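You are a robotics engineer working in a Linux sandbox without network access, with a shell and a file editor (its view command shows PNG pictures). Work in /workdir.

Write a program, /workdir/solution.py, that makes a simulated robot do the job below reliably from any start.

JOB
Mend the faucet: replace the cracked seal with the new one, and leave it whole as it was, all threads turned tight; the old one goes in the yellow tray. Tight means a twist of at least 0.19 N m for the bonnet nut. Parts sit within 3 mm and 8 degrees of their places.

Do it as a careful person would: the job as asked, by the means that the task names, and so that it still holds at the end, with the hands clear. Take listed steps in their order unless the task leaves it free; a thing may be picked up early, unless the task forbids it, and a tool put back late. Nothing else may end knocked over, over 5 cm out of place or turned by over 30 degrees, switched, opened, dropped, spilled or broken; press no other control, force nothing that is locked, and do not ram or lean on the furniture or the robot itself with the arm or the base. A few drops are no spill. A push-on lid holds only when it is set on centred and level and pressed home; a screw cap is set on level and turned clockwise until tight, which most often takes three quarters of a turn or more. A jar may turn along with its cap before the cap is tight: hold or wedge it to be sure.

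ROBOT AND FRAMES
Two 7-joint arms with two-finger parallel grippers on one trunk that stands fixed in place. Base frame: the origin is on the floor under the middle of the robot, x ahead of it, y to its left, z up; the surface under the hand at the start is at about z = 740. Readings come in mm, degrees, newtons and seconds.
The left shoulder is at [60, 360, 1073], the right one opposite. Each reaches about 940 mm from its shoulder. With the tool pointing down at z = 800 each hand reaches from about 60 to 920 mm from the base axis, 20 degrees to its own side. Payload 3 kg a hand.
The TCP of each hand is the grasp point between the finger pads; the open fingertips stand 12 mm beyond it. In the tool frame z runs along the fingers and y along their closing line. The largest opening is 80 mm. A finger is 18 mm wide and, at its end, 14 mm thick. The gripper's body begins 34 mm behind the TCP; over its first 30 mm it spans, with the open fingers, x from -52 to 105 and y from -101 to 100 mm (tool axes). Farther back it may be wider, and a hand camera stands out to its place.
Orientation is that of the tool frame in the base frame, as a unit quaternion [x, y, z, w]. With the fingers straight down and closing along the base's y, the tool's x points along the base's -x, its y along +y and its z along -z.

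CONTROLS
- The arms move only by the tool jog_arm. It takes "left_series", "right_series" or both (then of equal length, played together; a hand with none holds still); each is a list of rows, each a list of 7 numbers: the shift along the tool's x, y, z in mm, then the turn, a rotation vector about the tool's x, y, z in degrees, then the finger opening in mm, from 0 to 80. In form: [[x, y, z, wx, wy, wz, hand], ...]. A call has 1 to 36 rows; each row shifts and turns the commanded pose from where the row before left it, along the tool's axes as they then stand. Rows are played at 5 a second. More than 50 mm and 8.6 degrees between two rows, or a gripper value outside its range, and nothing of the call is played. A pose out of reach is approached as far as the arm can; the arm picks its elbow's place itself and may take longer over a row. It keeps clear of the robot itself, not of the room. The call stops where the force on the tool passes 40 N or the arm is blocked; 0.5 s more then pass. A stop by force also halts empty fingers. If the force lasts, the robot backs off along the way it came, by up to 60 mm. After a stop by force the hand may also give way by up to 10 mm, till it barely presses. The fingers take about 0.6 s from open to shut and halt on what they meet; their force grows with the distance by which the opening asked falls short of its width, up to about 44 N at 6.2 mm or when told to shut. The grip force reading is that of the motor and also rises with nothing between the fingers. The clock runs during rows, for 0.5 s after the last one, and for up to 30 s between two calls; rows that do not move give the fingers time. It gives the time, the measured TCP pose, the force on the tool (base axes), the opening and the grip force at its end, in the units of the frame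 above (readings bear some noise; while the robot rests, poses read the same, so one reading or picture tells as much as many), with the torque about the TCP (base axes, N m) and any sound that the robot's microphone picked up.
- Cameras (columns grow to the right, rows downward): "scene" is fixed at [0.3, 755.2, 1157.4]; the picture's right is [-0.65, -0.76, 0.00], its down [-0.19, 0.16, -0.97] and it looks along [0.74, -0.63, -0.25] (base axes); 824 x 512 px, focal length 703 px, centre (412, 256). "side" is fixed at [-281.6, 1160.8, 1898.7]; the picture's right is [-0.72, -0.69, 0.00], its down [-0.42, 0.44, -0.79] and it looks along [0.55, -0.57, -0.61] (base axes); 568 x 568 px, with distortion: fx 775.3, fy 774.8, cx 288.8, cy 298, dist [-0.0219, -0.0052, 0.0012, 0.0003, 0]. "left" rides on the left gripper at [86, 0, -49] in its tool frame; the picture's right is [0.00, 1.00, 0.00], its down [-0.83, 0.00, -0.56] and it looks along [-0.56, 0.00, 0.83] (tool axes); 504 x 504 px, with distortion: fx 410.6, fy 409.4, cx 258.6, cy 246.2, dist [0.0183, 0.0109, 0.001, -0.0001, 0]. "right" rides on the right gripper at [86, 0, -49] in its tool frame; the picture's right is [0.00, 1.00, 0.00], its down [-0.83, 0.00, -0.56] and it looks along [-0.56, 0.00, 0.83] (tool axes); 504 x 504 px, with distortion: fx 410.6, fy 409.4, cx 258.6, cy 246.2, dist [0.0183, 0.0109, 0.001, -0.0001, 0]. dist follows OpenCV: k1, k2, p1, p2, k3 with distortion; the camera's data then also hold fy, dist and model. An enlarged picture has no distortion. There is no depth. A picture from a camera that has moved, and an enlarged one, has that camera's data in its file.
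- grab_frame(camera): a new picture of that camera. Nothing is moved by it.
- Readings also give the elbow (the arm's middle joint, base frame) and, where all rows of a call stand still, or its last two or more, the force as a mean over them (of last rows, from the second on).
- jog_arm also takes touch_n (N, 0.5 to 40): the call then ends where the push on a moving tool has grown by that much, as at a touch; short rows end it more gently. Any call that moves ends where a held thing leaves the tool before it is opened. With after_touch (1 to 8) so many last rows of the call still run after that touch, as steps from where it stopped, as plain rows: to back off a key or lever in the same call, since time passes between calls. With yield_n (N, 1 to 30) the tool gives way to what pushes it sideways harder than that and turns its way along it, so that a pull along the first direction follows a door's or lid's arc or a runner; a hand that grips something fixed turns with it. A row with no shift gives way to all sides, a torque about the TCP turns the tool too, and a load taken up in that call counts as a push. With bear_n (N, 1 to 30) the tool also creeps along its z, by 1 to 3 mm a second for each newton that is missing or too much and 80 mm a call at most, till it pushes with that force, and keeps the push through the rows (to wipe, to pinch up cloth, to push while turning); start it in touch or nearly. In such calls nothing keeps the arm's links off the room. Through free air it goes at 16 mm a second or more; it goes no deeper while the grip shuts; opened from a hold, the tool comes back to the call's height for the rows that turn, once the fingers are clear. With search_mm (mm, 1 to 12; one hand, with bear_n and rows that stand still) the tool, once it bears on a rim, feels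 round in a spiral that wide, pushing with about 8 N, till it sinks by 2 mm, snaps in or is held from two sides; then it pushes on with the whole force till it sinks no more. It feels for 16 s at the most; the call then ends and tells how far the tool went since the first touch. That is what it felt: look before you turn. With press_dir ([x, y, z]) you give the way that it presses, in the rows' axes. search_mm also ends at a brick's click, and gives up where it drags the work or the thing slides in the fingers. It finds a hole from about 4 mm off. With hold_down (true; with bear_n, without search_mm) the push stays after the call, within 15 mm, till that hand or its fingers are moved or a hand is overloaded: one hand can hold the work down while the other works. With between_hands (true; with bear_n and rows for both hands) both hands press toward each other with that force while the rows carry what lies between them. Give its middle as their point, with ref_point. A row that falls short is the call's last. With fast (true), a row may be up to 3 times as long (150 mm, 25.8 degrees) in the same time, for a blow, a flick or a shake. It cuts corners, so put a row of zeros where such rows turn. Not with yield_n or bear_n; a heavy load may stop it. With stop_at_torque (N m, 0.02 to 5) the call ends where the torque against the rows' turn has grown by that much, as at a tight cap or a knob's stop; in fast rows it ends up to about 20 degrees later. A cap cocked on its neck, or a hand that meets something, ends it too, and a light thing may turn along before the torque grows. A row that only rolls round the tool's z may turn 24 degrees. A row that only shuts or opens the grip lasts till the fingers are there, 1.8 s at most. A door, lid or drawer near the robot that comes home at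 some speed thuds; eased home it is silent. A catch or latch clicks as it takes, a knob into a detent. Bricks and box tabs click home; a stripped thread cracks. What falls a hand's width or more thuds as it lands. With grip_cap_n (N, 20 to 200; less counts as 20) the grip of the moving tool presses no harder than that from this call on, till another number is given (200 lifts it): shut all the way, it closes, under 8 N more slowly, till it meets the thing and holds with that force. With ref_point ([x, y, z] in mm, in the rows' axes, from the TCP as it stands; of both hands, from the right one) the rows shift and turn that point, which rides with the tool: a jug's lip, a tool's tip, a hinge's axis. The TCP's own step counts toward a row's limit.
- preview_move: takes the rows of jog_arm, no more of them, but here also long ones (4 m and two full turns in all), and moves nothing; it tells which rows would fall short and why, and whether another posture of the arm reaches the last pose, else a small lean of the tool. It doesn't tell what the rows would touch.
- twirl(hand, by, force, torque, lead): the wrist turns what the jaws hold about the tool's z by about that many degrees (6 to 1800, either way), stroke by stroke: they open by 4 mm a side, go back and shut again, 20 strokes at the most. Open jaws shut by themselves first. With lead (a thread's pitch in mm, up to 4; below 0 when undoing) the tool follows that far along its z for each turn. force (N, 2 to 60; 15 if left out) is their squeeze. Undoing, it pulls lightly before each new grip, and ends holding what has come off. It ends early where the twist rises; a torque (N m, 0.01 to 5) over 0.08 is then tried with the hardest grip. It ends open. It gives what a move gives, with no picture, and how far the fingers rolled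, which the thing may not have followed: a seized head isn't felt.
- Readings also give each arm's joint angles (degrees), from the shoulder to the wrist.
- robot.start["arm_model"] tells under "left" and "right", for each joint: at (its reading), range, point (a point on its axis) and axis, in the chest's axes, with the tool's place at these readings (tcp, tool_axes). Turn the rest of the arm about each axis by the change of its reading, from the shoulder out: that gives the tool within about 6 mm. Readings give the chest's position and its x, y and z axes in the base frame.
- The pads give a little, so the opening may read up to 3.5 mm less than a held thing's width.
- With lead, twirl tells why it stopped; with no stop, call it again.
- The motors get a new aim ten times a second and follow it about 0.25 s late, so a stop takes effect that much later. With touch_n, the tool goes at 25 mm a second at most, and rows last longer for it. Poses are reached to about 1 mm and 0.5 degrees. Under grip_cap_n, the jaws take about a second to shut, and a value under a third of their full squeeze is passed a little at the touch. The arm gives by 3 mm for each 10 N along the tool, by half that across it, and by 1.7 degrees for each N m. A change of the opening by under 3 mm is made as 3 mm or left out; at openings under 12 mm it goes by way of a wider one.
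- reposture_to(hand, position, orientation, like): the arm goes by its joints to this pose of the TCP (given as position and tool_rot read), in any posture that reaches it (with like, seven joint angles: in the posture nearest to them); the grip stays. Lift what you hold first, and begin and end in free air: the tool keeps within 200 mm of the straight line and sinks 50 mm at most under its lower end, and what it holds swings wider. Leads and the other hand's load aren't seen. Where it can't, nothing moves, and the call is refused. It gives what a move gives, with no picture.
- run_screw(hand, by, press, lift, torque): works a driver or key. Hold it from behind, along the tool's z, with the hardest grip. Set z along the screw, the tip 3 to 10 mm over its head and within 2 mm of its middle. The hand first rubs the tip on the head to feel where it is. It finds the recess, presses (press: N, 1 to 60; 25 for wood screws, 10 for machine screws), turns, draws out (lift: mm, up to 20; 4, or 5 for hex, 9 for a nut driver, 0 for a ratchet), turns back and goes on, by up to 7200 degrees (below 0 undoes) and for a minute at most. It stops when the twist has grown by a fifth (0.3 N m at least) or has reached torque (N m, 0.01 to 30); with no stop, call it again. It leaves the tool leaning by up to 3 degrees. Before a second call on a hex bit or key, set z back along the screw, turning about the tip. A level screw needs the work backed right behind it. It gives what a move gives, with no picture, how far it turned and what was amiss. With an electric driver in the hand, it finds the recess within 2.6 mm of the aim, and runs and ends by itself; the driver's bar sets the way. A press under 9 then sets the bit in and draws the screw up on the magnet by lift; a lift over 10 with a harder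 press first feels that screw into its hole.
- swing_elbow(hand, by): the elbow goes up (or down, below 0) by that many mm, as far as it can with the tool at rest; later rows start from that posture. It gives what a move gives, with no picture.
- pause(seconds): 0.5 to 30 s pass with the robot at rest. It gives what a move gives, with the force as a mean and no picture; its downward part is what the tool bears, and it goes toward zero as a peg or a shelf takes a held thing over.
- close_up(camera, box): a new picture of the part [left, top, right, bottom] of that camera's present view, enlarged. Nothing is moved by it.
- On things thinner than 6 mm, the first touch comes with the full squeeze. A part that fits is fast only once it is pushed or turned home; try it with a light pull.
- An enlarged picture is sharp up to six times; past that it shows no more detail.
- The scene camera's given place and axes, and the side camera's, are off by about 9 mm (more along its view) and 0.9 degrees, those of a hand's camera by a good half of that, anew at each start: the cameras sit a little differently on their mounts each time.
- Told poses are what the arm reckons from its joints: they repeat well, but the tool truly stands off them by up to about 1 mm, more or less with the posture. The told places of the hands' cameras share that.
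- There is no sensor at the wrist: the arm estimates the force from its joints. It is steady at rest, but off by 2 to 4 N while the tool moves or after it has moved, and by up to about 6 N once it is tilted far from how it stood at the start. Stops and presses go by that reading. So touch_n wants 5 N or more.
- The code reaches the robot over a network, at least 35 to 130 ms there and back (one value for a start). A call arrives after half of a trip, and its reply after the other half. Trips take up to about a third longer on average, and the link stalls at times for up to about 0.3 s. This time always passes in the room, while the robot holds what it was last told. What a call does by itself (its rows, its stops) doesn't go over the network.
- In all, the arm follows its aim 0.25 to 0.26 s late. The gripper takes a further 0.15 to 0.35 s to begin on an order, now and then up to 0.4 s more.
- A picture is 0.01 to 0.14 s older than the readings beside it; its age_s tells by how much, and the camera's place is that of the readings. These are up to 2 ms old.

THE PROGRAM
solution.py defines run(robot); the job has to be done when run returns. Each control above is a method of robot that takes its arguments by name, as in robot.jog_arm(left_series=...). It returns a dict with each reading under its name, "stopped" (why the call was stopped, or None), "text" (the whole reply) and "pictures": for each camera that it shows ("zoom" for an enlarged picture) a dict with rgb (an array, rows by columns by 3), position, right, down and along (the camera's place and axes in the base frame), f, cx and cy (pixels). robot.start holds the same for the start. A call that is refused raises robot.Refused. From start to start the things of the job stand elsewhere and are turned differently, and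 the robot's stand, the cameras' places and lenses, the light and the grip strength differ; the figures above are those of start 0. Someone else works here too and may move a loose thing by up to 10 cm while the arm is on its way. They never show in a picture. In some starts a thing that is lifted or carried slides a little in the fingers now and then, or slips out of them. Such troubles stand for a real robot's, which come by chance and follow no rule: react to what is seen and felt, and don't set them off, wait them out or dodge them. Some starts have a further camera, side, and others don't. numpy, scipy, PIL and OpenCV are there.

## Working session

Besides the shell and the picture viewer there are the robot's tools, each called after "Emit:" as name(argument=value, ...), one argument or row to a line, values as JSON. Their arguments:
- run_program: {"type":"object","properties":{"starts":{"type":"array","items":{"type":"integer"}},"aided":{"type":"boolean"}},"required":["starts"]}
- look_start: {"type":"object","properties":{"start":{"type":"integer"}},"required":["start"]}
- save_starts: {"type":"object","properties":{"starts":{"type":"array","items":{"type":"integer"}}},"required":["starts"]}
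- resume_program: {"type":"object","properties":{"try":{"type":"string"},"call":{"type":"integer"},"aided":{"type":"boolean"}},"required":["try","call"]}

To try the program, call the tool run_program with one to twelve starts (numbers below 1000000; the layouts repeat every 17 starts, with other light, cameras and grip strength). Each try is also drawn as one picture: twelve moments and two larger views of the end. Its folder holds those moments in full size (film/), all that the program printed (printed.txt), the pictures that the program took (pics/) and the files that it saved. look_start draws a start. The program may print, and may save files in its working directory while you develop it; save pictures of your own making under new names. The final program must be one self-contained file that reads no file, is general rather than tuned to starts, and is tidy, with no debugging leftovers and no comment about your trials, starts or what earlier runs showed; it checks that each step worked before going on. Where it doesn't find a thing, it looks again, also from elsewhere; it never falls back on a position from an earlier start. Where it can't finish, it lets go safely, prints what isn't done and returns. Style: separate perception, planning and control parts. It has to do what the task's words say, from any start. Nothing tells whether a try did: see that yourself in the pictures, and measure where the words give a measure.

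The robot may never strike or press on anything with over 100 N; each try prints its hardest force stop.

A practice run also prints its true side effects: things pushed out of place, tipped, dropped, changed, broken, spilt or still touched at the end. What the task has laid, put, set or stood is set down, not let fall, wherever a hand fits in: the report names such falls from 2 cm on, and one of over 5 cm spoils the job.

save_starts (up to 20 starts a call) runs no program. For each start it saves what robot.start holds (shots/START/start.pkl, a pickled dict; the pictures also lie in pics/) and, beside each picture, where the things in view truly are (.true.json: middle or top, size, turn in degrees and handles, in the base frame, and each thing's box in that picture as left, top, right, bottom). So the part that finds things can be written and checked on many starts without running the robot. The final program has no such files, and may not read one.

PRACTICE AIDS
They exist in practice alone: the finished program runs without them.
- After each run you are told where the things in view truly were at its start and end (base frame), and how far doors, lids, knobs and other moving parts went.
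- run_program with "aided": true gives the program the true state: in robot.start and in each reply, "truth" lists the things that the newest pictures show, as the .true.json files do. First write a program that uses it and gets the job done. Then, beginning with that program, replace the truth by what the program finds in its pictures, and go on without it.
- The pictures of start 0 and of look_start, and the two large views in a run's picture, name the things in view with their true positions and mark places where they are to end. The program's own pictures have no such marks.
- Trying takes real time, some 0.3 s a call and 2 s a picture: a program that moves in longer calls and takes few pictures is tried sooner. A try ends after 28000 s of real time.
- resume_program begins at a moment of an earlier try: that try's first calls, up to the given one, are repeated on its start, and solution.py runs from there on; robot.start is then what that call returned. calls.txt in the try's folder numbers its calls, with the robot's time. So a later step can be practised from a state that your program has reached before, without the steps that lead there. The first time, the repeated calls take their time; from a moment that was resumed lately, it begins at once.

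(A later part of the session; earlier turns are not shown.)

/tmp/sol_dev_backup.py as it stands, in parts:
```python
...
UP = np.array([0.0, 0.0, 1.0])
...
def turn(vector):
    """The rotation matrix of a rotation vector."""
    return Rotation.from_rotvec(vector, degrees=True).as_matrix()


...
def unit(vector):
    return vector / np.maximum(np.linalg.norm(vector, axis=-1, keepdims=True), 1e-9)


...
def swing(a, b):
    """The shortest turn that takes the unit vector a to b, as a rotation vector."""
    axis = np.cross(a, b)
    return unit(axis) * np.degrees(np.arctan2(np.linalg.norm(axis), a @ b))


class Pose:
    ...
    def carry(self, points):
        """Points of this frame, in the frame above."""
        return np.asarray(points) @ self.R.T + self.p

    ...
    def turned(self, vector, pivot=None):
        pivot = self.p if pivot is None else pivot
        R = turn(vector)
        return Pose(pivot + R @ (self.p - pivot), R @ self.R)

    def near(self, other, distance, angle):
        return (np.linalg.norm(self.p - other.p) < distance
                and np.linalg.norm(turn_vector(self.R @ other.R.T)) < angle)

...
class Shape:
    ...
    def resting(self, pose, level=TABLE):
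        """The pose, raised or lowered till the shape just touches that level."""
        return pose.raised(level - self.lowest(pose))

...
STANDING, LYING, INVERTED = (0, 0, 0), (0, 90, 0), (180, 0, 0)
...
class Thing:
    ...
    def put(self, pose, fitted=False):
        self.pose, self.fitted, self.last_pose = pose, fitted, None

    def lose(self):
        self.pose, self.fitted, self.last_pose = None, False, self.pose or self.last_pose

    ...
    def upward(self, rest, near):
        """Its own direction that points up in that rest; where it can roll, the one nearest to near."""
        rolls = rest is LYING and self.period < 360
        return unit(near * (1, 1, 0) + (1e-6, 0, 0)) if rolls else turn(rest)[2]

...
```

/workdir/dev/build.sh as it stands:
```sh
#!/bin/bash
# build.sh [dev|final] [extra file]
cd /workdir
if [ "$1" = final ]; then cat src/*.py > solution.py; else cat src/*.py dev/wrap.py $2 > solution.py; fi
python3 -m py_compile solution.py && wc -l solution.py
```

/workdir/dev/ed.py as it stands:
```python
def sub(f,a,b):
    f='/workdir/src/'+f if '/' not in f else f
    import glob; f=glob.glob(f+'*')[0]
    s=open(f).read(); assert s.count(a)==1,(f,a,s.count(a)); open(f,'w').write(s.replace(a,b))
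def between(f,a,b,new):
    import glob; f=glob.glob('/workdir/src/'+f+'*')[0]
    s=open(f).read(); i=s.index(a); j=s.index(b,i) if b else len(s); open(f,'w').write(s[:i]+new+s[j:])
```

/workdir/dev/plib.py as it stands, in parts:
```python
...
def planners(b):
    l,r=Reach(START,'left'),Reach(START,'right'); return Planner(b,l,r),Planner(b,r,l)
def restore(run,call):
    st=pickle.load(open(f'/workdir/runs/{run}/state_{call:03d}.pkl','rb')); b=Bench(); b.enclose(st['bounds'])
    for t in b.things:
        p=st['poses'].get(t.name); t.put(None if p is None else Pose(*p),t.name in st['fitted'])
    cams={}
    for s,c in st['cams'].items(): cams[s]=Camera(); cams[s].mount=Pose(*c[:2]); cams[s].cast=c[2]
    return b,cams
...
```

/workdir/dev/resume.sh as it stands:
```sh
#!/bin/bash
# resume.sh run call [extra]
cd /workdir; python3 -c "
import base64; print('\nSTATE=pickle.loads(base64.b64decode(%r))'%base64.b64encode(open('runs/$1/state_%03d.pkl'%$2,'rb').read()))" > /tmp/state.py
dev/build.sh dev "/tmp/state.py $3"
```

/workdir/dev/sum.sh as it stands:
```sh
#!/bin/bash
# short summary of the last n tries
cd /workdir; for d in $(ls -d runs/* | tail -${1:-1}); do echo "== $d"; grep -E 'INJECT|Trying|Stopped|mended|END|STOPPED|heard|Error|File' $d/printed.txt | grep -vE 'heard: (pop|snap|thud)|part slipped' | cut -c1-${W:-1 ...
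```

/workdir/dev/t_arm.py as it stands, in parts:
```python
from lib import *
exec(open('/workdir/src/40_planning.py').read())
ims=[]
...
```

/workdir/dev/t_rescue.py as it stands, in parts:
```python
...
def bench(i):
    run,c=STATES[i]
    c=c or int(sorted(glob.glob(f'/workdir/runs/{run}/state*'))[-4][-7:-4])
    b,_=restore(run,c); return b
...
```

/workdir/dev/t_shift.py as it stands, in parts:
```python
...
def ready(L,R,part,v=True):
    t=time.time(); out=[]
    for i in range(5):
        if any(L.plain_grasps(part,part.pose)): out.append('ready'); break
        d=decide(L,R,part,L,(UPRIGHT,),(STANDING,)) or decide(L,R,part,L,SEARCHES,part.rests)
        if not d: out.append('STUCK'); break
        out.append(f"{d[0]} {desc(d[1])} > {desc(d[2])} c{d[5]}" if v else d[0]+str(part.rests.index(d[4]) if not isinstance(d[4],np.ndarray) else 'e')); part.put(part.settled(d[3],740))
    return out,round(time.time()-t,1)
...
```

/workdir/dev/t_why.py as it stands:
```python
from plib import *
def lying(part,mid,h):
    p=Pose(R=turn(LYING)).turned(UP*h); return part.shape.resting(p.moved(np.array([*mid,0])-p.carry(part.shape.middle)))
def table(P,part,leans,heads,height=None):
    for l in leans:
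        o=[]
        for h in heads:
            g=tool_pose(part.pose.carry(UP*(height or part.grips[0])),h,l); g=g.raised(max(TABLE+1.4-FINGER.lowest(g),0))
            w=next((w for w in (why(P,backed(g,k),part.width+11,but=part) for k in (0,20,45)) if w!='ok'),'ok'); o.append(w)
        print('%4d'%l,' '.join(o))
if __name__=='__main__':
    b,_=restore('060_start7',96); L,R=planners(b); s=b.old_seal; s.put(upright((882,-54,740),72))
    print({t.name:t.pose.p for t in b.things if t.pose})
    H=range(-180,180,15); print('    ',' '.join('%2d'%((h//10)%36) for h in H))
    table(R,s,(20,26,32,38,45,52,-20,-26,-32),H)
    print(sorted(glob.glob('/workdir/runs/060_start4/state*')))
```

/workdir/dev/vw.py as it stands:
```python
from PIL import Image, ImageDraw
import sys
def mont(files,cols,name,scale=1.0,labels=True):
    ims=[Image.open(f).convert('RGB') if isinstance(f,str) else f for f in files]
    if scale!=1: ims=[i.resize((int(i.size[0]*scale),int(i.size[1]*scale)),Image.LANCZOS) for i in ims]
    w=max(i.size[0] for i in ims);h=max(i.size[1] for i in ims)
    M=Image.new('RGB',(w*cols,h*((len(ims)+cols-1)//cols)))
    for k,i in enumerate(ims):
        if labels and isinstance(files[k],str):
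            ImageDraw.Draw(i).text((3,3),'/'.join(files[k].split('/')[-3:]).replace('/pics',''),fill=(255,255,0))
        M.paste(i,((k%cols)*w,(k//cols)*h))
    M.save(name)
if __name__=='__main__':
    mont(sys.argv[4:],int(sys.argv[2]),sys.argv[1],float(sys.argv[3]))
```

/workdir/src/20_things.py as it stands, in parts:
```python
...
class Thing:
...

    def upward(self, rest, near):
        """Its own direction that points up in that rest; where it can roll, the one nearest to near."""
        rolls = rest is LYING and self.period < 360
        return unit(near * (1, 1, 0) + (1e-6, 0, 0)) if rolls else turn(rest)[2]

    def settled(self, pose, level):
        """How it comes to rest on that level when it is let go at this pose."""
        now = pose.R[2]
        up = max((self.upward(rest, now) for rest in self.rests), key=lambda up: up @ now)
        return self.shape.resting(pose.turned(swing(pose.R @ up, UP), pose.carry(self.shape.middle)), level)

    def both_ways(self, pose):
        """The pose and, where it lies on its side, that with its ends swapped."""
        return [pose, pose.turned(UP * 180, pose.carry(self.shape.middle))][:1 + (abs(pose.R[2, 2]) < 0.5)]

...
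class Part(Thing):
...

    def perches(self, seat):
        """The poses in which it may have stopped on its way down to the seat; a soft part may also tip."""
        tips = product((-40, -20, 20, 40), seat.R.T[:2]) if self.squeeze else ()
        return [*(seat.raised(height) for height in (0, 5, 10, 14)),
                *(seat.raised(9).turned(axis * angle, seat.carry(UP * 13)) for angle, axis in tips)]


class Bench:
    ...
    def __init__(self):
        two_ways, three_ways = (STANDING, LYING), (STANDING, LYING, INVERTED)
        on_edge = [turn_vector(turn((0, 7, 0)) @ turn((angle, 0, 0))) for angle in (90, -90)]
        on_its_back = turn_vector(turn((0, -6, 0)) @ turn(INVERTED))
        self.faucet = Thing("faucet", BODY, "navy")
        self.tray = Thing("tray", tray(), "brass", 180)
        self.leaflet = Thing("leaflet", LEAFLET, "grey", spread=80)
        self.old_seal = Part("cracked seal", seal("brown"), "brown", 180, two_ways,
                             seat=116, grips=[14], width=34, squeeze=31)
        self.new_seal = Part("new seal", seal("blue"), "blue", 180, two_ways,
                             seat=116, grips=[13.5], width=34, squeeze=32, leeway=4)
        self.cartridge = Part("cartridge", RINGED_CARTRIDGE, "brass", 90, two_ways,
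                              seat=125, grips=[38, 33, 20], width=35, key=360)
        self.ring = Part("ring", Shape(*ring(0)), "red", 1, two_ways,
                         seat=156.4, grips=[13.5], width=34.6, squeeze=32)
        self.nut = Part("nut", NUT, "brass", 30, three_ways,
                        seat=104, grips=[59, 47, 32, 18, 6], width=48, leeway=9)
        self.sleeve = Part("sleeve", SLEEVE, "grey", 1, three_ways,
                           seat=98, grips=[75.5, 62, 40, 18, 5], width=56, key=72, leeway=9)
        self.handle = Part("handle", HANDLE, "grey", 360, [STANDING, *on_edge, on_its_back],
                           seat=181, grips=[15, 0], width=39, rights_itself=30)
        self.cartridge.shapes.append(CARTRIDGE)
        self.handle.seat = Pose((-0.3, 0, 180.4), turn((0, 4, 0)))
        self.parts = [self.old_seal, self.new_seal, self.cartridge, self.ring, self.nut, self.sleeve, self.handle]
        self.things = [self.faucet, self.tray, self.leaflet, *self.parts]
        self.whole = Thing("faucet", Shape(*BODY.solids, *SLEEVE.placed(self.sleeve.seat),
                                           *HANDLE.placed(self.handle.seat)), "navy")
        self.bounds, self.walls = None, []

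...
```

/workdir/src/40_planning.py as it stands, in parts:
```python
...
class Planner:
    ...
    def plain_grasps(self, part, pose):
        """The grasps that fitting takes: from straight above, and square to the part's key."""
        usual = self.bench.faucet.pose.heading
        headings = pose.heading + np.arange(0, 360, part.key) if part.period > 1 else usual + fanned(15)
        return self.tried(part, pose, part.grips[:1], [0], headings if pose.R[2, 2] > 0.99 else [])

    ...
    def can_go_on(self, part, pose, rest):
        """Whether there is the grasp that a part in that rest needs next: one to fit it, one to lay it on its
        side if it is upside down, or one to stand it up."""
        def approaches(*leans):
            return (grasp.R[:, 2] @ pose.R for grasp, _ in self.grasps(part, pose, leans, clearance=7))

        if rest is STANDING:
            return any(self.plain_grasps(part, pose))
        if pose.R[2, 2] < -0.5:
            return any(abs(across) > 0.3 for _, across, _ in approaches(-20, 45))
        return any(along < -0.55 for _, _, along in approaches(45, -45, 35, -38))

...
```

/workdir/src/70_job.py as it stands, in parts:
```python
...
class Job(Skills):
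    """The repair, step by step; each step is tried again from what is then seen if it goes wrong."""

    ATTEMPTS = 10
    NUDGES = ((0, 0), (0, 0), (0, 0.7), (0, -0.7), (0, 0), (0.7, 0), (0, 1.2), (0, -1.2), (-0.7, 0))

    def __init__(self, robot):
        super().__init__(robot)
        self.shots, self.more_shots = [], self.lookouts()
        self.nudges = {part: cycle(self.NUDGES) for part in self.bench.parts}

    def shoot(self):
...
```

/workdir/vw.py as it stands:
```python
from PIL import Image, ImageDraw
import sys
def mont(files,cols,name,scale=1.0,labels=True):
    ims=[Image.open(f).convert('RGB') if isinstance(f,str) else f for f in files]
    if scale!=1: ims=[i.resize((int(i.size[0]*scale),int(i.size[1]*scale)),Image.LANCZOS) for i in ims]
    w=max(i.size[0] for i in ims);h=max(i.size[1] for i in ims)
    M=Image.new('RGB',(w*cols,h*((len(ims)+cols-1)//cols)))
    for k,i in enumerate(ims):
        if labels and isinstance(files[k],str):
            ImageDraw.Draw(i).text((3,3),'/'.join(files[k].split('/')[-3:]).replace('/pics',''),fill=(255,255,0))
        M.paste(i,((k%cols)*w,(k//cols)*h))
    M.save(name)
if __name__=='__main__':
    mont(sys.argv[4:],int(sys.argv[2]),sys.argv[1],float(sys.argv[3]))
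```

```bash
cd /workdir; grep -lE '(id|trk) (new seal|cracked seal|ring) s0\.[3-9].* t(8[0-9]|9[0-9])\.' runs/*/printed.txt; grep -n "rights_itself" runs/06[0-9]*/solution.py | grep -v "self.key\|def \|Set down\|up = " | cut -c1-160 | awk -F: '{print $3}' | sort | uniq -c; cat dev/t_shift.py
```

```text
runs/057_start8/printed.txt
runs/061_start13/printed.txt
runs/066_start18/printed.txt
runs/082_start158/printed.txt
     28                            seat=181, grips=[15, 0], width=39, rights_itself=32)
from t_why import *
def decide(L,R,part,taker,searches,rests):
    for search,rest,(n,P) in product(searches,rests,(('L',L),('R',R))):
        for g,gap in P.grasps(part,part.pose,*search):
            pl=P.parking((part,g.inverse()@part.pose),g.heading,taker,rest)
            if pl: return n,g,pl[0],pl[0]@g.inverse()@part.pose,rest,search[2]
def ready(L,R,part,v=True):
    t=time.time(); out=[]
    for i in range(5):
        if any(L.plain_grasps(part,part.pose)): out.append('ready'); break
        d=decide(L,R,part,L,(UPRIGHT,),(STANDING,)) or decide(L,R,part,L,SEARCHES,part.rests)
        if not d: out.append('STUCK'); break
        out.append(f"{d[0]} {desc(d[1])} > {desc(d[2])} c{d[5]}" if v else d[0]+str(part.rests.index(d[4]) if not isinstance(d[4],np.ndarray) else 'e')); part.put(part.settled(d[3],740))
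    return out,round(time.time()-t,1)
if __name__=='__main__':
    b,_=restore('060_start4',188); L,R=planners(b); print({t.name:t.pose.p[:2] for t in b.things if t.pose})
    c=b.cartridge
    for h in (-170,-84,6,96):
        c.put(lying(c,(560,220),h)); print(h,ready(L,R,c))
    c.put(lying(c,(560,220),96)); H=(96,-84); table(L,c,(0,20,-20),H)
    b,_=restore('060_start11',int(sorted(glob.glob('/workdir/runs/060_start11/state*'))[-4][-7:-4])); L,R=planners(b)
    for h in (5,95,185,275):
        b.nut.put(lying(b.nut,(587,305),h)); print(h,ready(L,R,b.nut))
```

```bash
cd /workdir; for r in 057_start8 061_start13 066_start18; do echo == $r; grep -E -A14 -m1 '(id|trk) (new seal|cracked seal|ring) s0\.[3-9].* t(8[0-9]|9[0-9])\.' runs/$r/printed.txt | cut -c1-120; done; cat dev/t_why.py | head -20
```

```text
== 057_start8
  27 id cracked seal s0.40 (656.9 73.0 756.7) h32 t88.7 E(-0.2 1.1 -0.2) 4s
  31 id cracked seal s0.71 (652.1 81.1 756.9) h32 t89.6 E(-0.4 1.2 -0.1) 7s
  33 trk cracked seal s0.37 (650.8 81.8 755.9) h33 t90.1 E(-1.7 2.0 -1.2)
  35 trk cracked seal s0.39 (651.4 81.6 756.0) h33 t90.2 E(-1.1 1.7 -1.0)
  37 feel l (-0.7 -0.8 35.3)>(-0.0 -0.1 -0.1) h-20 l0 w79.7
  38 feel l (-0.0 -0.1 9.9)>(0.4 -0.9 7.1) h-20 l0 w79.7 touch
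  40 feel l (46.1 -26.2 2.9)>(-0.5 1.1 -0.2) h-20 l0 w79.7
  43 trk cracked seal s0.33 (626.6 99.0 756.5) h60 t96.8
  45 trk cracked seal s0.11 (637.6 95.2 756.7) h48 t97.9
Trying again: the cracked seal is not where it should be
Trying again: the left hand has no free way to its goal
  49 id cracked seal s0.51 (638.8 92.1 739.9) h-18 t0.0 4s
  53 id cracked seal s0.74 (639.3 91.9 739.8) h-12 t0.1 9s
  56 trk cracked seal s0.83 (638.2 91.1 739.8) h-13 t0.1
  58 trk cracked seal s0.84 (638.1 91.0 739.9) h-13 t0.1
== 061_start13
  143 id cracked seal s0.38 (599.6 -129.6 756.2) h68 t87.1 E(-2.5 1.4 7.4) tilt18 5s
  147 id cracked seal s0.70 (596.4 -129.7 745.4) h90 t17.8 E(-0.2 -0.7 0.8) 10s
  149 trk cracked seal s0.74 (596.6 -129.8 744.7) h90 t17.5 E(-0.1 -0.7 0.1)
  151 trk cracked seal s0.72 (596.8 -130.0 744.7) h90 t17.5 E(0.1 -1.0 0.1)
  153 feel l (-0.4 0.9 34.5)>(-0.4 0.8 -0.7) h150 l0 w56.0
  155 feel l (-0.2 0.8 -16.1)>(-0.3 1.0 -0.1) h150 l0 w33.1
  156 held cracked seal s0.86 (597.7 -128.7 760.3) h90 t17.2 E(0.0 -0.7 -0.4) mv(0.7 1.2 -1.0)
  158 held cracked seal s0.87 (600.2 -129.9 765.8) h90 t0.3 E(1.2 -1.8 -0.6) mv(-0.2 -0.4 -0.5)
  160 feel l (-0.6 -0.0 14.7)>(-0.4 1.1 8.3) h150 l17 w33.1 touch
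  164 trk cracked seal s0.11 (598.0 -127.7 740.3) h133 t0.0 E(-1.0 -0.7 -4.1) tilt17
Trying again: the cracked seal is not where it should be
  166 id cracked seal s0.41 (600.8 -130.1 740.1) h-75 t0.0 E(1.8 -3.1 -4.3) tilt17 5s
  170 id cracked seal s0.71 (596.9 -127.7 745.1) h-84 t16.8 E(-0.7 -0.6 0.5) 11s
  172 trk cracked seal s0.74 (597.2 -127.9 744.8) h96 t16.4 E(-0.5 -0.9 0.2)
  174 trk cracked seal s0.73 (597.2 -128.0 744.6) h96 t16.5 E(-0.5 -1.0 0.0)
== 066_start18
  206 id new seal s0.31 (807.9 31.2 755.9) h132 t80.8 E(4.8 4.2 12.7) tilt0 9s
  208 trk new seal s0.17 (807.3 31.5 757.1) h113 t93.4 E(4.1 4.6 12.8) tilt0
  210 trk new seal s0.12 (806.3 33.9 756.7) h111 t93.2 E(3.1 7.0 12.5) tilt0
  212 trk new seal s0.15 (806.4 33.6 756.7) h112 t86.8 E(3.2 6.7 12.9) tilt0
  214 feel l (-16.6 3.4 31.9)>(0.3 0.2 -0.1) h-10 l28 w79.6
  215 feel l (0.3 0.2 9.9)>(0.6 0.5 0.1) h-10 l28 w79.6
  227 trk new seal s0.04 (806.9 27.6 756.5) h115 t85.4 E(3.8 0.5 12.9) tilt0
Trying again: the new seal is not where it should be
  229 id new seal s0.08 (802.7 24.9 756.6) h126 t84.9 E(7.3 2.7 13.0) tilt0 4s
  233 id new seal s0.00 none
  237 id new seal s0.03 (800.5 25.8 740.0) h14 t0.0 E(1.5 0.8 0.6) 5s
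  239 id new seal s0.00 none
  241 id new seal s0.06 (811.6 31.6 757.3) h124 t94.7 E(8.8 4.0 12.9) tilt0 4s
  243 id new seal s0.00 none
  245 id new seal s0.02 (802.1 24.5 756.4) h124 t85.2 E(6.5 2.6 12.8) tilt0 5s
from plib import *
def lying(part,mid,h):
    p=Pose(R=turn(LYING)).turned(UP*h); return part.shape.resting(p.moved(np.array([*mid,0])-p.carry(part.shape.middle)))
def table(P,part,leans,heads,height=None):
    for l in leans:
        o=[]
        for h in heads:
            g=tool_pose(part.pose.carry(UP*(height or part.grips[0])),h,l); g=g.raised(max(TABLE+1.4-FINGER.lowest(g),0))
            w=next((w for w in (why(P,backed(g,k),part.width+11,but=part) for k in (0,20,45)) if w!='ok'),'ok'); o.append(w)
        print('%4d'%l,' '.join(o))
if __name__=='__main__':
    b,_=restore('060_start7',96); L,R=planners(b); s=b.old_seal; s.put(upright((882,-54,740),72))
    print({t.name:t.pose.p for t in b.things if t.pose})
    H=range(-180,180,15); print('    ',' '.join('%2d'%((h//10)%36) for h in H))
    table(R,s,(20,26,32,38,45,52,-20,-26,-32),H)
    print(sorted(glob.glob('/workdir/runs/060_start4/state*')))
```

```bash
cd /workdir; cat dev/pic.py; python3 dev/pic.py 082_start158 182 189 199 216 349 356
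```

```text
# pic.py run call... : montage of the pictures taken at those grab_frame calls
import sys,glob,json,subprocess
run=sys.argv[1]; d=f'/workdir/runs/{run}'
calls=[int(l.split()[0]) for l in open(d+'/calls.txt') if 'grab_frame' in l]
pics=sorted(p for p in glob.glob(d+'/pics/*.png') if not p.split('/')[-1].startswith('000'))
calls=calls[-len(pics):]
fs=[pics[min(range(len(calls)),key=lambda i:abs(calls[i]-int(c)))] for c in sys.argv[2:]]
subprocess.run(['python3','/workdir/vw.py','/workdir/v/a.png',str(min(len(fs),4)),'0.8',*fs])
```

View /workdir/v/a.png

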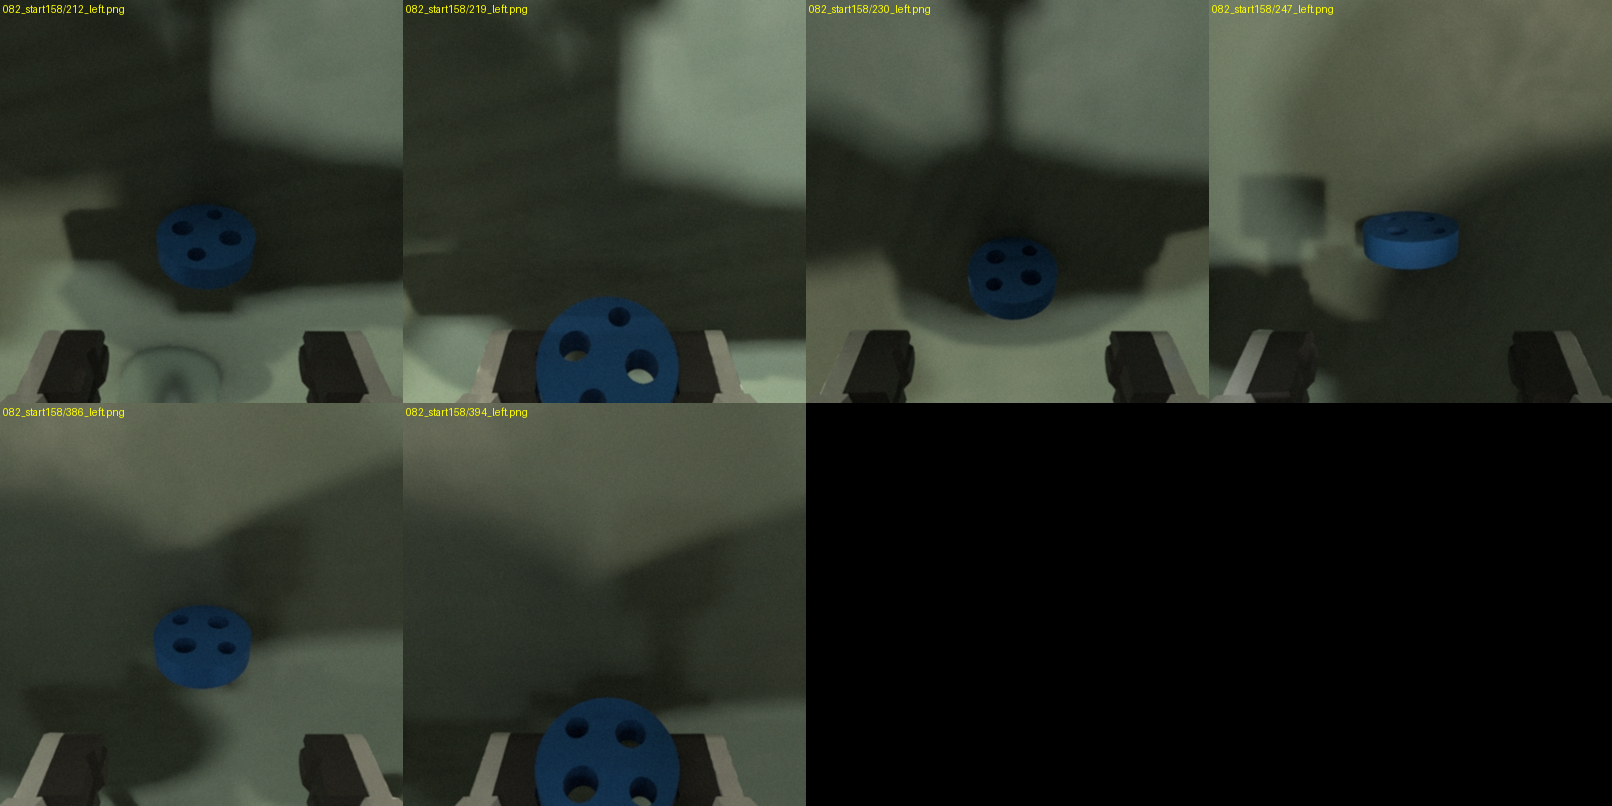

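```bash
cd /workdir/dev; python3 - <<'EOF'
from ed import *
sub('20_things','''                             seat=116, grips=[14], width=34, squeeze=31)''','''                             seat=116, grips=[14], width=34, squeeze=31, rights_itself=55)''')
sub('20_things','''                             seat=116, grips=[13.5], width=34, squeeze=32, leeway=4)''','''                             seat=116, grips=[13.5], width=34, squeeze=32, leeway=4, rights_itself=55)''')
sub('20_things','''                         seat=156.4, grips=[13.5], width=34.6, squeeze=32)''','''                         seat=156.4, grips=[13.5], width=34.6, squeeze=32, rights_itself=55)''')
sub('20_things','''    def upward(self, rest, near):
        """Its own direction that points up in that rest; where it can roll, the one nearest to near."""
        rolls = rest is LYING and self.period < 360
        return unit(near * (1, 1, 0) + (1e-6, 0, 0)) if rolls else turn(rest)[2]

    def settled(self, pose, level):
        """How it comes to rest on that level when it is let go at this pose."""
        now = pose.R[2]
        up = max((self.upward(rest, now) for rest in self.rests), key=lambda up: up @ now)
        return self.shape.resting(pose.turned(swing(pose.R @ up, UP), pose.carry(self.shape.middle)), level)

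''','')
sub('20_things','''    def perches(self, seat):''','''    def upward(self, rest, near):
        """Its own direction that points up in that rest; where it can roll, the one nearest to near."""
        rolls = rest is LYING and self.period < 360
        return unit(near * (1, 1, 0) + (1e-6, 0, 0)) if rolls else turn(rest)[2]

    def settled(self, pose, level):
        """How it comes to rest on that level when it is let go at this pose."""
        def tip(rest):
            return swing(pose.R @ self.upward(rest, pose.R[2]), UP)

        rest = min(self.rests, key=lambda rest: np.linalg.norm(tip(rest)) - self.rights_itself * (rest is STANDING))
        return self.shape.resting(pose.turned(tip(rest), pose.carry(self.shape.middle)), level)

    def perches(self, seat):''')
sub('40_planning','''            return any(self.plain_grasps(part, pose))
''','''            return all(any(self.plain_grasps(part, pose.turned(UP * error))) for error in (0, 12, -12))
''')
sub('70_job','ATTEMPTS = 10','ATTEMPTS = 20')
EOF
cat > t_edge.py <<'E'
from t_shift import *
b,_=restore('082_start158',159); L,R=planners(b)
for part in (b.new_seal,b.ring):
    for mid in ((528,76),(416,77),(800,200)):
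        for h in (76,31,211,-14,-100):
            part.put(lying(part,mid,h)); print(part.name,mid,h,ready(L,R,part))
    part.put(None)
E
timeout 550 python3 t_edge.py
```

```text
new seal (528, 76) 76 (['L [530.2  84.6 757. ] h76 l0 > [421.8  87.1 761.6] h76 l35 c1.5', 'ready'], 0.1)
new seal (528, 76) 31 (['L [535.6  80.6 757. ] h31 l0 > [421.8  87.1 761.6] h76 l35 c1.5', 'ready'], 0.1)
new seal (528, 76) 211 (['L [520.4  71.4 757. ] h-149 l0 > [413.8  76.2 761.6] h-149 l35 c1.5', 'ready'], 0.1)
new seal (528, 76) -14 (['L [536.6  73.8 757. ] h166 l22 > [427.1  78.2 761.6] h166 l-13 c1.5', 'ready'], 0.4)
new seal (528, 76) -100 (['L [526.5  67.2 757. ] h80 l0 > [427.3  85.1 757. ] h-145 l0 c7', 'L [427.3  85.1 757. ] h35 l0 > [421.3  87.2 761.6] h80 l35 c1.5', 'ready'], 0.3)
new seal (416, 77) 76 (['L [418.2  85.6 757. ] h76 l0 > [421.8  87.1 761.6] h76 l35 c1.5', 'ready'], 0.1)
new seal (416, 77) 31 (['L [423.6  81.6 757. ] h31 l0 > [421.8  87.1 761.6] h76 l35 c1.5', 'ready'], 0.1)
new seal (416, 77) 211 (['L [408.4  72.4 757. ] h-149 l0 > [413.8  76.2 761.6] h-149 l35 c1.5', 'ready'], 0.1)
new seal (416, 77) -14 (['L [424.6  74.8 757. ] h-14 l0 > [421.8  87.1 761.6] h76 l35 c1.5', 'ready'], 0.1)
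new seal (416, 77) -100 (['R [414.5  68.2 757. ] h-100 l0 > [418.7  72.8 761.6] h-100 l35 c1.5', 'ready'], 0.1)
new seal (800, 200) 76 (['L [802.2 208.6 757. ] h-104 l-20 > [417.8 101.4 757. ] h76 l-20 c1.5', 'R [417.8 101.4 757. ] h-104 l0 > [418.2  72.9 761.6] h-104 l35 c1.5', 'ready'], 0.6)
new seal (800, 200) 31 (['STUCK'], 0.8)
new seal (800, 200) 211 (['STUCK'], 0.6)
new seal (800, 200) -14 (['STUCK'], 0.6)
new seal (800, 200) -100 (['L [798.5 191.2 757. ] h-100 l-20 > [418.7  72.8 761.6] h-100 l15 c1.5', 'ready'], 0.2)
ring (528, 76) 76 (['L [530.3  85.1 757.2] h76 l0 > [421.9  87.4 761.8] h76 l35 c1.5', 'ready'], 0.0)
ring (528, 76) 31 (['L [536.   80.8 757.2] h31 l0 > [421.9  87.4 761.8] h76 l35 c1.5', 'ready'], 0.1)
ring (528, 76) 211 (['L [520.   71.2 757.2] h-149 l0 > [413.4  76.1 761.8] h-149 l35 c1.5', 'ready'], 0.1)
ring (528, 76) -14 (['L [537.1  73.7 757.2] h166 l20 > [426.6  83.9 761.8] h-149 l-15 c1.5', 'ready'], 0.2)
ring (528, 76) -100 (['L [526.4  66.8 757.2] h80 l0 > [427.7  85.4 757.2] h-145 l0 c7', 'L [427.7  85.4 757.2] h35 l0 > [421.3  87.5 761.8] h80 l35 c1.5', 'ready'], 0.3)
ring (416, 77) 76 (['L [418.3  86.1 757.2] h76 l0 > [421.9  87.4 761.8] h76 l35 c1.5', 'ready'], 0.1)
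ring (416, 77) 31 (['L [424.   81.8 757.2] h31 l0 > [421.9  87.4 761.8] h76 l35 c1.5', 'ready'], 0.1)
ring (416, 77) 211 (['L [408.   72.2 757.2] h-149 l0 > [413.4  76.1 761.8] h-149 l35 c1.5', 'ready'], 0.1)
ring (416, 77) -14 (['L [425.1  74.7 757.2] h-14 l0 > [421.9  87.4 761.8] h76 l35 c1.5', 'ready'], 0.1)
ring (416, 77) -100 (['R [414.4  67.8 757.2] h-100 l0 > [418.7  72.5 761.8] h-100 l35 c1.5', 'ready'], 0.1)
ring (800, 200) 76 (['L [802.3 209.1 757.2] h-104 l-20 > [417.7 100.9 757.2] h76 l-20 c1.5', 'R [417.7 100.9 757.2] h-104 l0 > [418.1  72.6 761.8] h-104 l35 c1.5', 'ready'], 0.5)
ring (800, 200) 31 (['STUCK'], 0.5)
ring (800, 200) 211 (['STUCK'], 0.6)
ring (800, 200) -14 (['STUCK'], 0.6)
ring (800, 200) -100 (['L [798.4 190.8 757.2] h-100 l-20 > [418.7  72.5 761.8] h-100 l15 c1.5', 'ready'], 0.2)
```

```bash
cd /workdir; cat > /tmp/hook.py <<'E'

def _h(job):
    job.bench.new_seal.lose()
    job.left.aim=job.left.pose; job.left.gap=80
HOOK['put_on new seal']=_h
E
dev/resume.sh 082_start158 159 /tmp/hook.py
```

```text
1883 solution.py
```

Emit:
resume_program(
  try="082_start158",
  call=176,
  aided=true,
)

```text
start 158: the program ran to its end; ended at 1022 s after 222 calls; force stops 0; side effects: none; picture: runs/083_start158/film.png
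truly, at the start (base frame, mm): new seal middle [526.0, 83.0, 744.0], turned -178.0 degrees; faucet handle middle [670.0, 107.0, 936.0], turned -90.0 degrees; trim sleeve middle [670.0, 70.0, 879.0], turned -90.0 degrees; scrap top [811.0, -125.0, 744.0], turned 96.0 degrees
truly, at the end (base frame, mm): new seal middle [670.0, 70.0, 860.0], turned 90.0 degrees; faucet handle middle [670.0, 106.0, 936.0], turned -90.0 degrees; trim sleeve middle [670.0, 70.0, 879.0], turned -89.0 degrees; cracked seal middle [810.0, -124.0, 748.0], turned 97.0 degrees; scrap top [811.0, -125.0, 744.0], turned 96.0 degrees
```

```bash
cd /workdir; dev/build.sh final; sed -n '/STEP put_on new seal/,/STEP put_on cart/p' runs/083*/printed.txt | cut -c1-130 | head -60; dev/sum.sh 1
```

```text
1791 solution.py
STEP put_on new seal c0 t522 cpu1
  2 id new seal s0.37 (528.0 75.7 756.6) h-16 t90.3 E(-0.2 0.2 -0.4) 3s
  6 id new seal s0.56 (527.7 75.9 756.5) h167 t90.6 E(-0.4 0.4 -0.5) 8s
  8 trk new seal s0.83 (527.8 76.0 757.2) h-14 t90.1 E(-0.3 0.5 0.2)
  10 trk new seal s0.82 (528.1 76.3 757.3) h-14 t90.0 E(-0.0 0.9 0.3)
  12 feel l (-0.4 -0.9 34.9)>(-0.3 -0.2 -0.0) h76 l0 w55.5
  14 feel l (-0.3 -0.2 -16.0)>(-0.3 -0.0 0.3) h76 l0 w32.9
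  15 held new seal s0.80 (527.7 76.6 774.0) h-13 t90.8 E(-0.3 1.1 -0.1) mv(-0.4 0.1 0.4)
  17 held new seal s0.67 (415.4 77.4 783.2) h123 t88.3 E(-0.7 -0.1 1.4) mv(-0.4 0.7 0.6)
  19 feel l (-0.0 0.3 15.3)>(0.4 0.4 5.0) h211 l1 w32.7 touch
  23 trk new seal s0.78 (416.6 81.4 757.1) h121 t90.0 E(0.5 0.7 0.1)
  25 trk new seal s0.77 (416.4 81.4 757.4) h121 t89.9 E(0.3 0.8 0.4)
  27 trk new seal s0.77 (416.3 81.3 757.2) h121 t89.8 E(0.2 0.7 0.2)
  29 feel l (-0.2 0.2 34.9)>(-0.1 -0.3 -0.1) h31 l0 w55.7
  31 feel l (-0.3 -0.4 -16.0)>(-0.7 -0.3 0.0) h31 l0 w32.9
  32 held new seal s0.79 (415.5 81.5 773.0) h124 t88.0 E(-0.5 0.9 0.1) tilt90 mv(-0.2 0.2 -0.4)
  34 held new seal s0.95 (419.5 76.4 777.9) h-159 t54.3 E(-0.6 0.1 -1.5) tilt57 mv(0.0 0.0 -1.6)
  36 feel l (-0.3 -0.3 15.1)>(-0.5 -0.5 4.9) h76 l33 w32.7 touch
  40 trk new seal s0.74 (415.7 72.2 740.3) h-147 t0.1 E(-0.3 1.2 0.9)
  42 trk new seal s0.77 (415.9 72.1 740.2) h-147 t0.0 E(-0.1 1.1 0.8)
  44 trk new seal s0.78 (416.0 71.9 740.3) h-146 t0.0 E(0.0 0.9 0.9)
  46 feel l (-0.0 -0.1 35.3)>(0.4 0.1 -0.5) h90 l0 w55.7
  48 feel l (0.4 0.1 -16.4)>(-0.3 0.1 -0.4) h90 l0 w32.9
  49 held new seal s0.74 (416.0 71.9 756.2) h-147 t0.5 E(0.1 1.9 0.8) mv(0.7 0.0 -0.2)
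  51 held new seal s0.80 (419.9 79.9 764.6) h-147 t0.3 E(-0.1 1.0 0.2) mv(-0.0 -0.0 -0.7)
  53 feel l (0.4 -0.1 15.0)>(0.6 0.2 5.0) h90 l1 w32.9 touch
  57 trk new seal s0.76 (419.6 79.7 740.2) h-147 t0.0 E(-0.4 0.7 0.8)
  59 trk new seal s0.78 (419.7 79.5 740.3) h-147 t0.0 E(-0.3 0.5 0.9)
  61 trk new seal s0.80 (419.6 79.9 740.5) h-146 t0.1 E(-0.4 0.9 1.1)
  63 feel l (0.3 -0.3 34.6)>(0.1 -0.5 -0.4) h34 l0 w55.9
  65 feel l (0.1 -0.5 -16.3)>(-0.2 -0.5 0.2) h34 l0 w32.9
  66 held new seal s0.79 (419.3 79.8 756.6) h-147 t0.2 E(0.3 0.8 0.2) mv(0.0 -0.0 -0.5)
  69 held new seal s0.76 (669.7 69.8 884.2) h-90 t0.5 E(-0.4 0.9 -0.2) mv(0.4 -0.0 -0.6)
  72 feel l (-0.5 -0.1 24.4)>(-0.4 -0.0 2.9) h90 l0 w33.6 touch
  77 stk new seal s0.82 (669.5 70.5 855.7) h-90 t0.7 E(-0.5 0.5 0.3) off(0.1 0.2 -0.3)
STEP put_on cartridge c77 t652 cpu26
== runs/083_start158
      1    STOPPED 108 stopped in row 6 (left hand): the held thing left the tool; the comman
      1    STOPPED 189 stopped in row 4 (left hand): the held thing left the tool; the comman
      1 The faucet is mended.
      1 END calls 222 t1022 cpu68 elbow-354.9
```

```bash
cd /workdir; dev/build.sh dev dev/stress.py
```

```text
1896 solution.py
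```

Emit:
run_program(
  starts=[165,166,167,168,169,170,171,172,173,174,175,176],
  aided=true,
)

```text
start 165: the program ran to its end; ended at 994 s after 413 calls; force stops 0; side effects: none; picture: runs/084_start165/film.png
truly, at the start (base frame, mm): new seal middle [773.0, -177.0, 744.0], turned 89.0 degrees; faucet handle middle [720.0, 57.0, 936.0], turned -90.0 degrees; trim sleeve middle [720.0, 20.0, 879.0], turned -90.0 degrees; scrap top [642.0, -156.0, 744.0], turned 174.0 degrees
truly, at the end (base frame, mm): new seal middle [498.0, -5.0, 744.0], turned -153.0 degrees; faucet cartridge middle [480.0, -51.0, 774.0], turned -90.0 degrees; pressure ring middle [481.0, -51.0, 775.0], turned -73.0 degrees; faucet handle middle [618.0, 66.0, 751.0], turned -73.0 degrees; bonnet nut middle [599.0, 250.0, 773.0], turned -104.0 degrees; trim sleeve middle [480.0, 100.0, 780.0], turned -90.0 degrees; cracked seal middle [450.0, 250.0, 744.0], turned -41.0 degrees; scrap top [575.0, -36.0, 757.0], turned 102.0 degrees

start 166: the program ran to its end; ended at 5322 s after 2936 calls; force stops 0; side effects: none; picture: runs/084_start166/film.png
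truly, at the start (base frame, mm): new seal middle [725.0, -50.0, 744.0], turned -106.0 degrees; faucet handle middle [670.0, 107.0, 936.0], turned -90.0 degrees; trim sleeve middle [670.0, 70.0, 879.0], turned -90.0 degrees; scrap top [885.0, -57.0, 744.0], turned -74.0 degrees; faucet leaflet middle [769.0, 422.0, 873.0], turned -77.0 degrees
truly, at the end (base frame, mm): new seal middle [725.0, -50.0, 744.0], turned -106.0 degrees; faucet handle middle [509.0, 125.0, 757.0], turned -90.0 degrees; trim sleeve middle [646.0, 234.0, 768.0], turned -97.0 degrees; cracked seal middle [670.0, 69.0, 860.0], turned -90.0 degrees; scrap top [885.0, -57.0, 744.0], turned -74.0 degrees

start 167: the program ran to its end; ended at 6085 s after 2856 calls; force stops 0; side effects: mx dome on the floor; picture: runs/084_start167/film.png
truly, at the start (base frame, mm): new seal middle [570.0, -54.0, 744.0], turned 43.0 degrees; faucet handle middle [670.0, 157.0, 936.0], turned -90.0 degrees; trim sleeve middle [670.0, 120.0, 879.0], turned -90.0 degrees; scrap top [773.0, -78.0, 744.0], turned 49.0 degrees; yellow tray middle [773.0, -78.0, 752.0], turned 49.0 degrees
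truly, at the end (base frame, mm): new seal middle [570.0, -54.0, 744.0], turned 43.0 degrees; faucet cartridge middle [670.0, 120.0, 899.0], turned -90.0 degrees; faucet handle middle [550.0, 204.0, 751.0], turned -69.0 degrees; bonnet nut middle [670.0, 120.0, 876.0], turned -90.0 degrees; trim sleeve middle [446.0, 307.0, 28.0], turned -138.0 degrees; scrap top [773.0, -78.0, 744.0], turned 49.0 degrees

start 168: the program ran to its end; ended at 4514 s after 1724 calls; force stops 0; side effects: mx worn was dropped, not set down; mx cartridge was dropped, not set down; mx lever was dropped, not set down; mx dome was dropped, not set down; picture: runs/084_start168/film.png
truly, at the start (base frame, mm): new seal middle [583.0, 228.0, 744.0], turned -148.0 degrees; faucet handle middle [670.0, 157.0, 936.0], turned -90.0 degrees; trim sleeve middle [670.0, 120.0, 879.0], turned -90.0 degrees; scrap top [849.0, -57.0, 744.0], turned -87.0 degrees
truly, at the end (base frame, mm): new seal middle [583.0, 228.0, 744.0], turned -147.0 degrees; faucet cartridge middle [661.0, 236.0, 757.0], turned -67.0 degrees; pressure ring middle [662.0, 236.0, 757.0], turned -69.0 degrees; faucet handle middle [586.0, 163.0, 751.0], turned -109.0 degrees; bonnet nut middle [449.0, 74.0, 773.0], turned -15.0 degrees; trim sleeve middle [533.0, 230.0, 768.0], turned -177.0 degrees; cracked seal middle [805.0, -71.0, 761.0], turned -158.0 degrees; scrap top [844.0, -58.0, 744.0], turned -87.0 degrees

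start 169: the program ran to its end; ended at 7696 s after 2946 calls; force stops 0; side effects: mx cartridge on the floor; picture: runs/084_start169/film.png
truly, at the start (base frame, mm): new seal middle [863.0, 54.0, 744.0], turned -126.0 degrees; faucet handle middle [670.0, 107.0, 936.0], turned -90.0 degrees; trim sleeve middle [670.0, 70.0, 879.0], turned -90.0 degrees; scrap top [714.0, -170.0, 744.0], turned -57.0 degrees; yellow tray middle [714.0, -170.0, 752.0], turned -57.0 degrees
truly, at the end (base frame, mm): new seal middle [863.0, 54.0, 744.0], turned -126.0 degrees; pressure ring middle [517.0, 316.0, 744.0], turned -172.0 degrees; faucet handle middle [506.0, 108.0, 757.0], turned -82.0 degrees; bonnet nut middle [543.0, 110.0, 763.0], turned 19.0 degrees; trim sleeve middle [543.0, 359.0, 767.0], turned -94.0 degrees; cracked seal middle [671.0, 70.0, 860.0], turned -90.0 degrees; scrap top [714.0, -170.0, 744.0], turned -57.0 degrees

start 170: the program ran to its end; ended at 1132 s after 430 calls; force stops 0; side effects: none; picture: runs/084_start170/film.png
truly, at the start (base frame, mm): new seal middle [674.0, -53.0, 744.0], turned -175.0 degrees; faucet handle middle [670.0, 107.0, 936.0], turned -90.0 degrees; trim sleeve middle [670.0, 70.0, 879.0], turned -90.0 degrees; scrap top [900.0, -78.0, 744.0], turned -87.0 degrees; faucet leaflet middle [786.0, 413.0, 873.0], turned -84.0 degrees
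truly, at the end (base frame, mm): new seal middle [670.0, 70.0, 860.0], turned -90.0 degrees; faucet handle middle [670.0, 107.0, 936.0], turned -90.0 degrees; trim sleeve middle [670.0, 70.0, 879.0], turned -90.0 degrees; cracked seal middle [893.0, -80.0, 748.0], turned 178.0 degrees; scrap top [899.0, -78.0, 744.0], turned -87.0 degrees

start 171: the program ran to its end; ended at 1380 s after 447 calls; force stops 0; side effects: none; picture: runs/084_start171/film.png
truly, at the start (base frame, mm): new seal middle [757.0, 20.0, 745.0], turned 62.0 degrees; faucet handle middle [670.0, 57.0, 936.0], turned -90.0 degrees; trim sleeve middle [670.0, 20.0, 879.0], turned -90.0 degrees; scrap top [599.0, -276.0, 744.0], turned 130.0 degrees
truly, at the end (base frame, mm): new seal middle [671.0, 20.0, 860.0], turned 90.0 degrees; faucet handle middle [670.0, 57.0, 936.0], turned -89.0 degrees; trim sleeve middle [670.0, 20.0, 879.0], turned -91.0 degrees; cracked seal middle [582.0, -255.0, 748.0], turned 149.0 degrees; scrap top [597.0, -275.0, 744.0], turned 130.0 degrees

start 172: the program ran to its end; ended at 1151 s after 431 calls; force stops 0; side effects: none; picture: runs/084_start172/film.png
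truly, at the start (base frame, mm): new seal middle [646.0, -20.0, 744.0], turned 36.0 degrees; faucet handle middle [720.0, 157.0, 936.0], turned -90.0 degrees; trim sleeve middle [720.0, 120.0, 879.0], turned -90.0 degrees; scrap top [757.0, -102.0, 744.0], turned -171.0 degrees
truly, at the end (base frame, mm): new seal middle [720.0, 119.0, 860.0], turned -90.0 degrees; faucet handle middle [720.0, 156.0, 936.0], turned -90.0 degrees; trim sleeve middle [720.0, 120.0, 879.0], turned -116.0 degrees; cracked seal middle [733.0, -107.0, 748.0], turned -176.0 degrees; scrap top [755.0, -102.0, 744.0], turned -171.0 degrees

start 173: the program ran to its end; ended at 1053 s after 401 calls; force stops 0; side effects: none; picture: runs/084_start173/film.png
truly, at the start (base frame, mm): new seal middle [623.0, -60.0, 744.0], turned -166.0 degrees; faucet handle middle [670.0, 107.0, 936.0], turned -90.0 degrees; trim sleeve middle [670.0, 70.0, 879.0], turned -90.0 degrees; scrap top [808.0, -87.0, 744.0], turned -152.0 degrees
truly, at the end (base frame, mm): new seal middle [670.0, 70.0, 860.0], turned -90.0 degrees; faucet handle middle [671.0, 107.0, 936.0], turned -92.0 degrees; trim sleeve middle [670.0, 70.0, 879.0], turned -92.0 degrees; cracked seal middle [856.0, -125.0, 748.0], turned -163.0 degrees; scrap top [853.0, -125.0, 744.0], turned -124.0 degrees

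start 174: the program ran to its end; ended at 7181 s after 3030 calls; force stops 0; side effects: none; picture: runs/084_start174/film.png
truly, at the start (base frame, mm): new seal middle [553.0, 72.0, 744.0], turned 117.0 degrees; faucet handle middle [670.0, 57.0, 936.0], turned -90.0 degrees; trim sleeve middle [670.0, 20.0, 879.0], turned -90.0 degrees; scrap top [704.0, -174.0, 744.0], turned -71.0 degrees; faucet leaflet middle [756.0, 363.0, 873.0], turned -92.0 degrees
truly, at the end (base frame, mm): new seal middle [553.0, 72.0, 744.0], turned 117.0 degrees; faucet cartridge middle [670.0, 20.0, 900.0], turned -90.0 degrees; faucet handle middle [744.0, 165.0, 760.0], turned -178.0 degrees; trim sleeve middle [670.0, 20.0, 879.0], turned -90.0 degrees; scrap top [704.0, -174.0, 744.0], turned -71.0 degrees

start 175: the program ran to its end; ended at 1175 s after 435 calls; force stops 1, the hardest at 40 N; side effects: mx bonnet was dropped, not set down; mx cartridge was dropped, not set down; picture: runs/084_start175/film.png
truly, at the start (base frame, mm): new seal middle [526.0, 83.0, 744.0], turned -178.0 degrees; faucet handle middle [670.0, 107.0, 936.0], turned -90.0 degrees; trim sleeve middle [670.0, 70.0, 879.0], turned -90.0 degrees; scrap top [811.0, -125.0, 744.0], turned 96.0 degrees
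truly, at the end (base frame, mm): new seal middle [670.0, 70.0, 860.0], turned 91.0 degrees; faucet handle middle [671.0, 107.0, 936.0], turned -91.0 degrees; trim sleeve middle [670.0, 70.0, 879.0], turned -88.0 degrees; cracked seal middle [796.0, -127.0, 748.0], turned -162.0 degrees; scrap top [811.0, -125.0, 744.0], turned 96.0 degrees

start 176: the program ran to its end; ended at 4564 s after 1989 calls; force stops 0; side effects: none; picture: runs/084_start176/film.png
truly, at the start (base frame, mm): new seal middle [566.0, -104.0, 744.0], turned 167.0 degrees; faucet handle middle [720.0, 157.0, 936.0], turned -90.0 degrees; trim sleeve middle [720.0, 120.0, 879.0], turned -90.0 degrees; scrap top [845.0, -73.0, 744.0], turned -63.0 degrees
truly, at the end (base frame, mm): new seal middle [727.0, 127.0, 860.0], turned 112.0 degrees; faucet cartridge middle [421.0, 75.0, 774.0], turned -90.0 degrees; pressure ring middle [421.0, 75.0, 775.0], turned -90.0 degrees; faucet handle middle [541.0, 165.0, 757.0], turned -90.0 degrees; bonnet nut middle [600.0, 344.0, 773.0], turned -4.0 degrees; trim sleeve middle [420.0, 255.0, 780.0], turned -90.0 degrees; cracked seal middle [833.0, -82.0, 748.0], turned 1.0 degrees; scrap top [843.0, -74.0, 744.0], turned -63.0 degrees
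```

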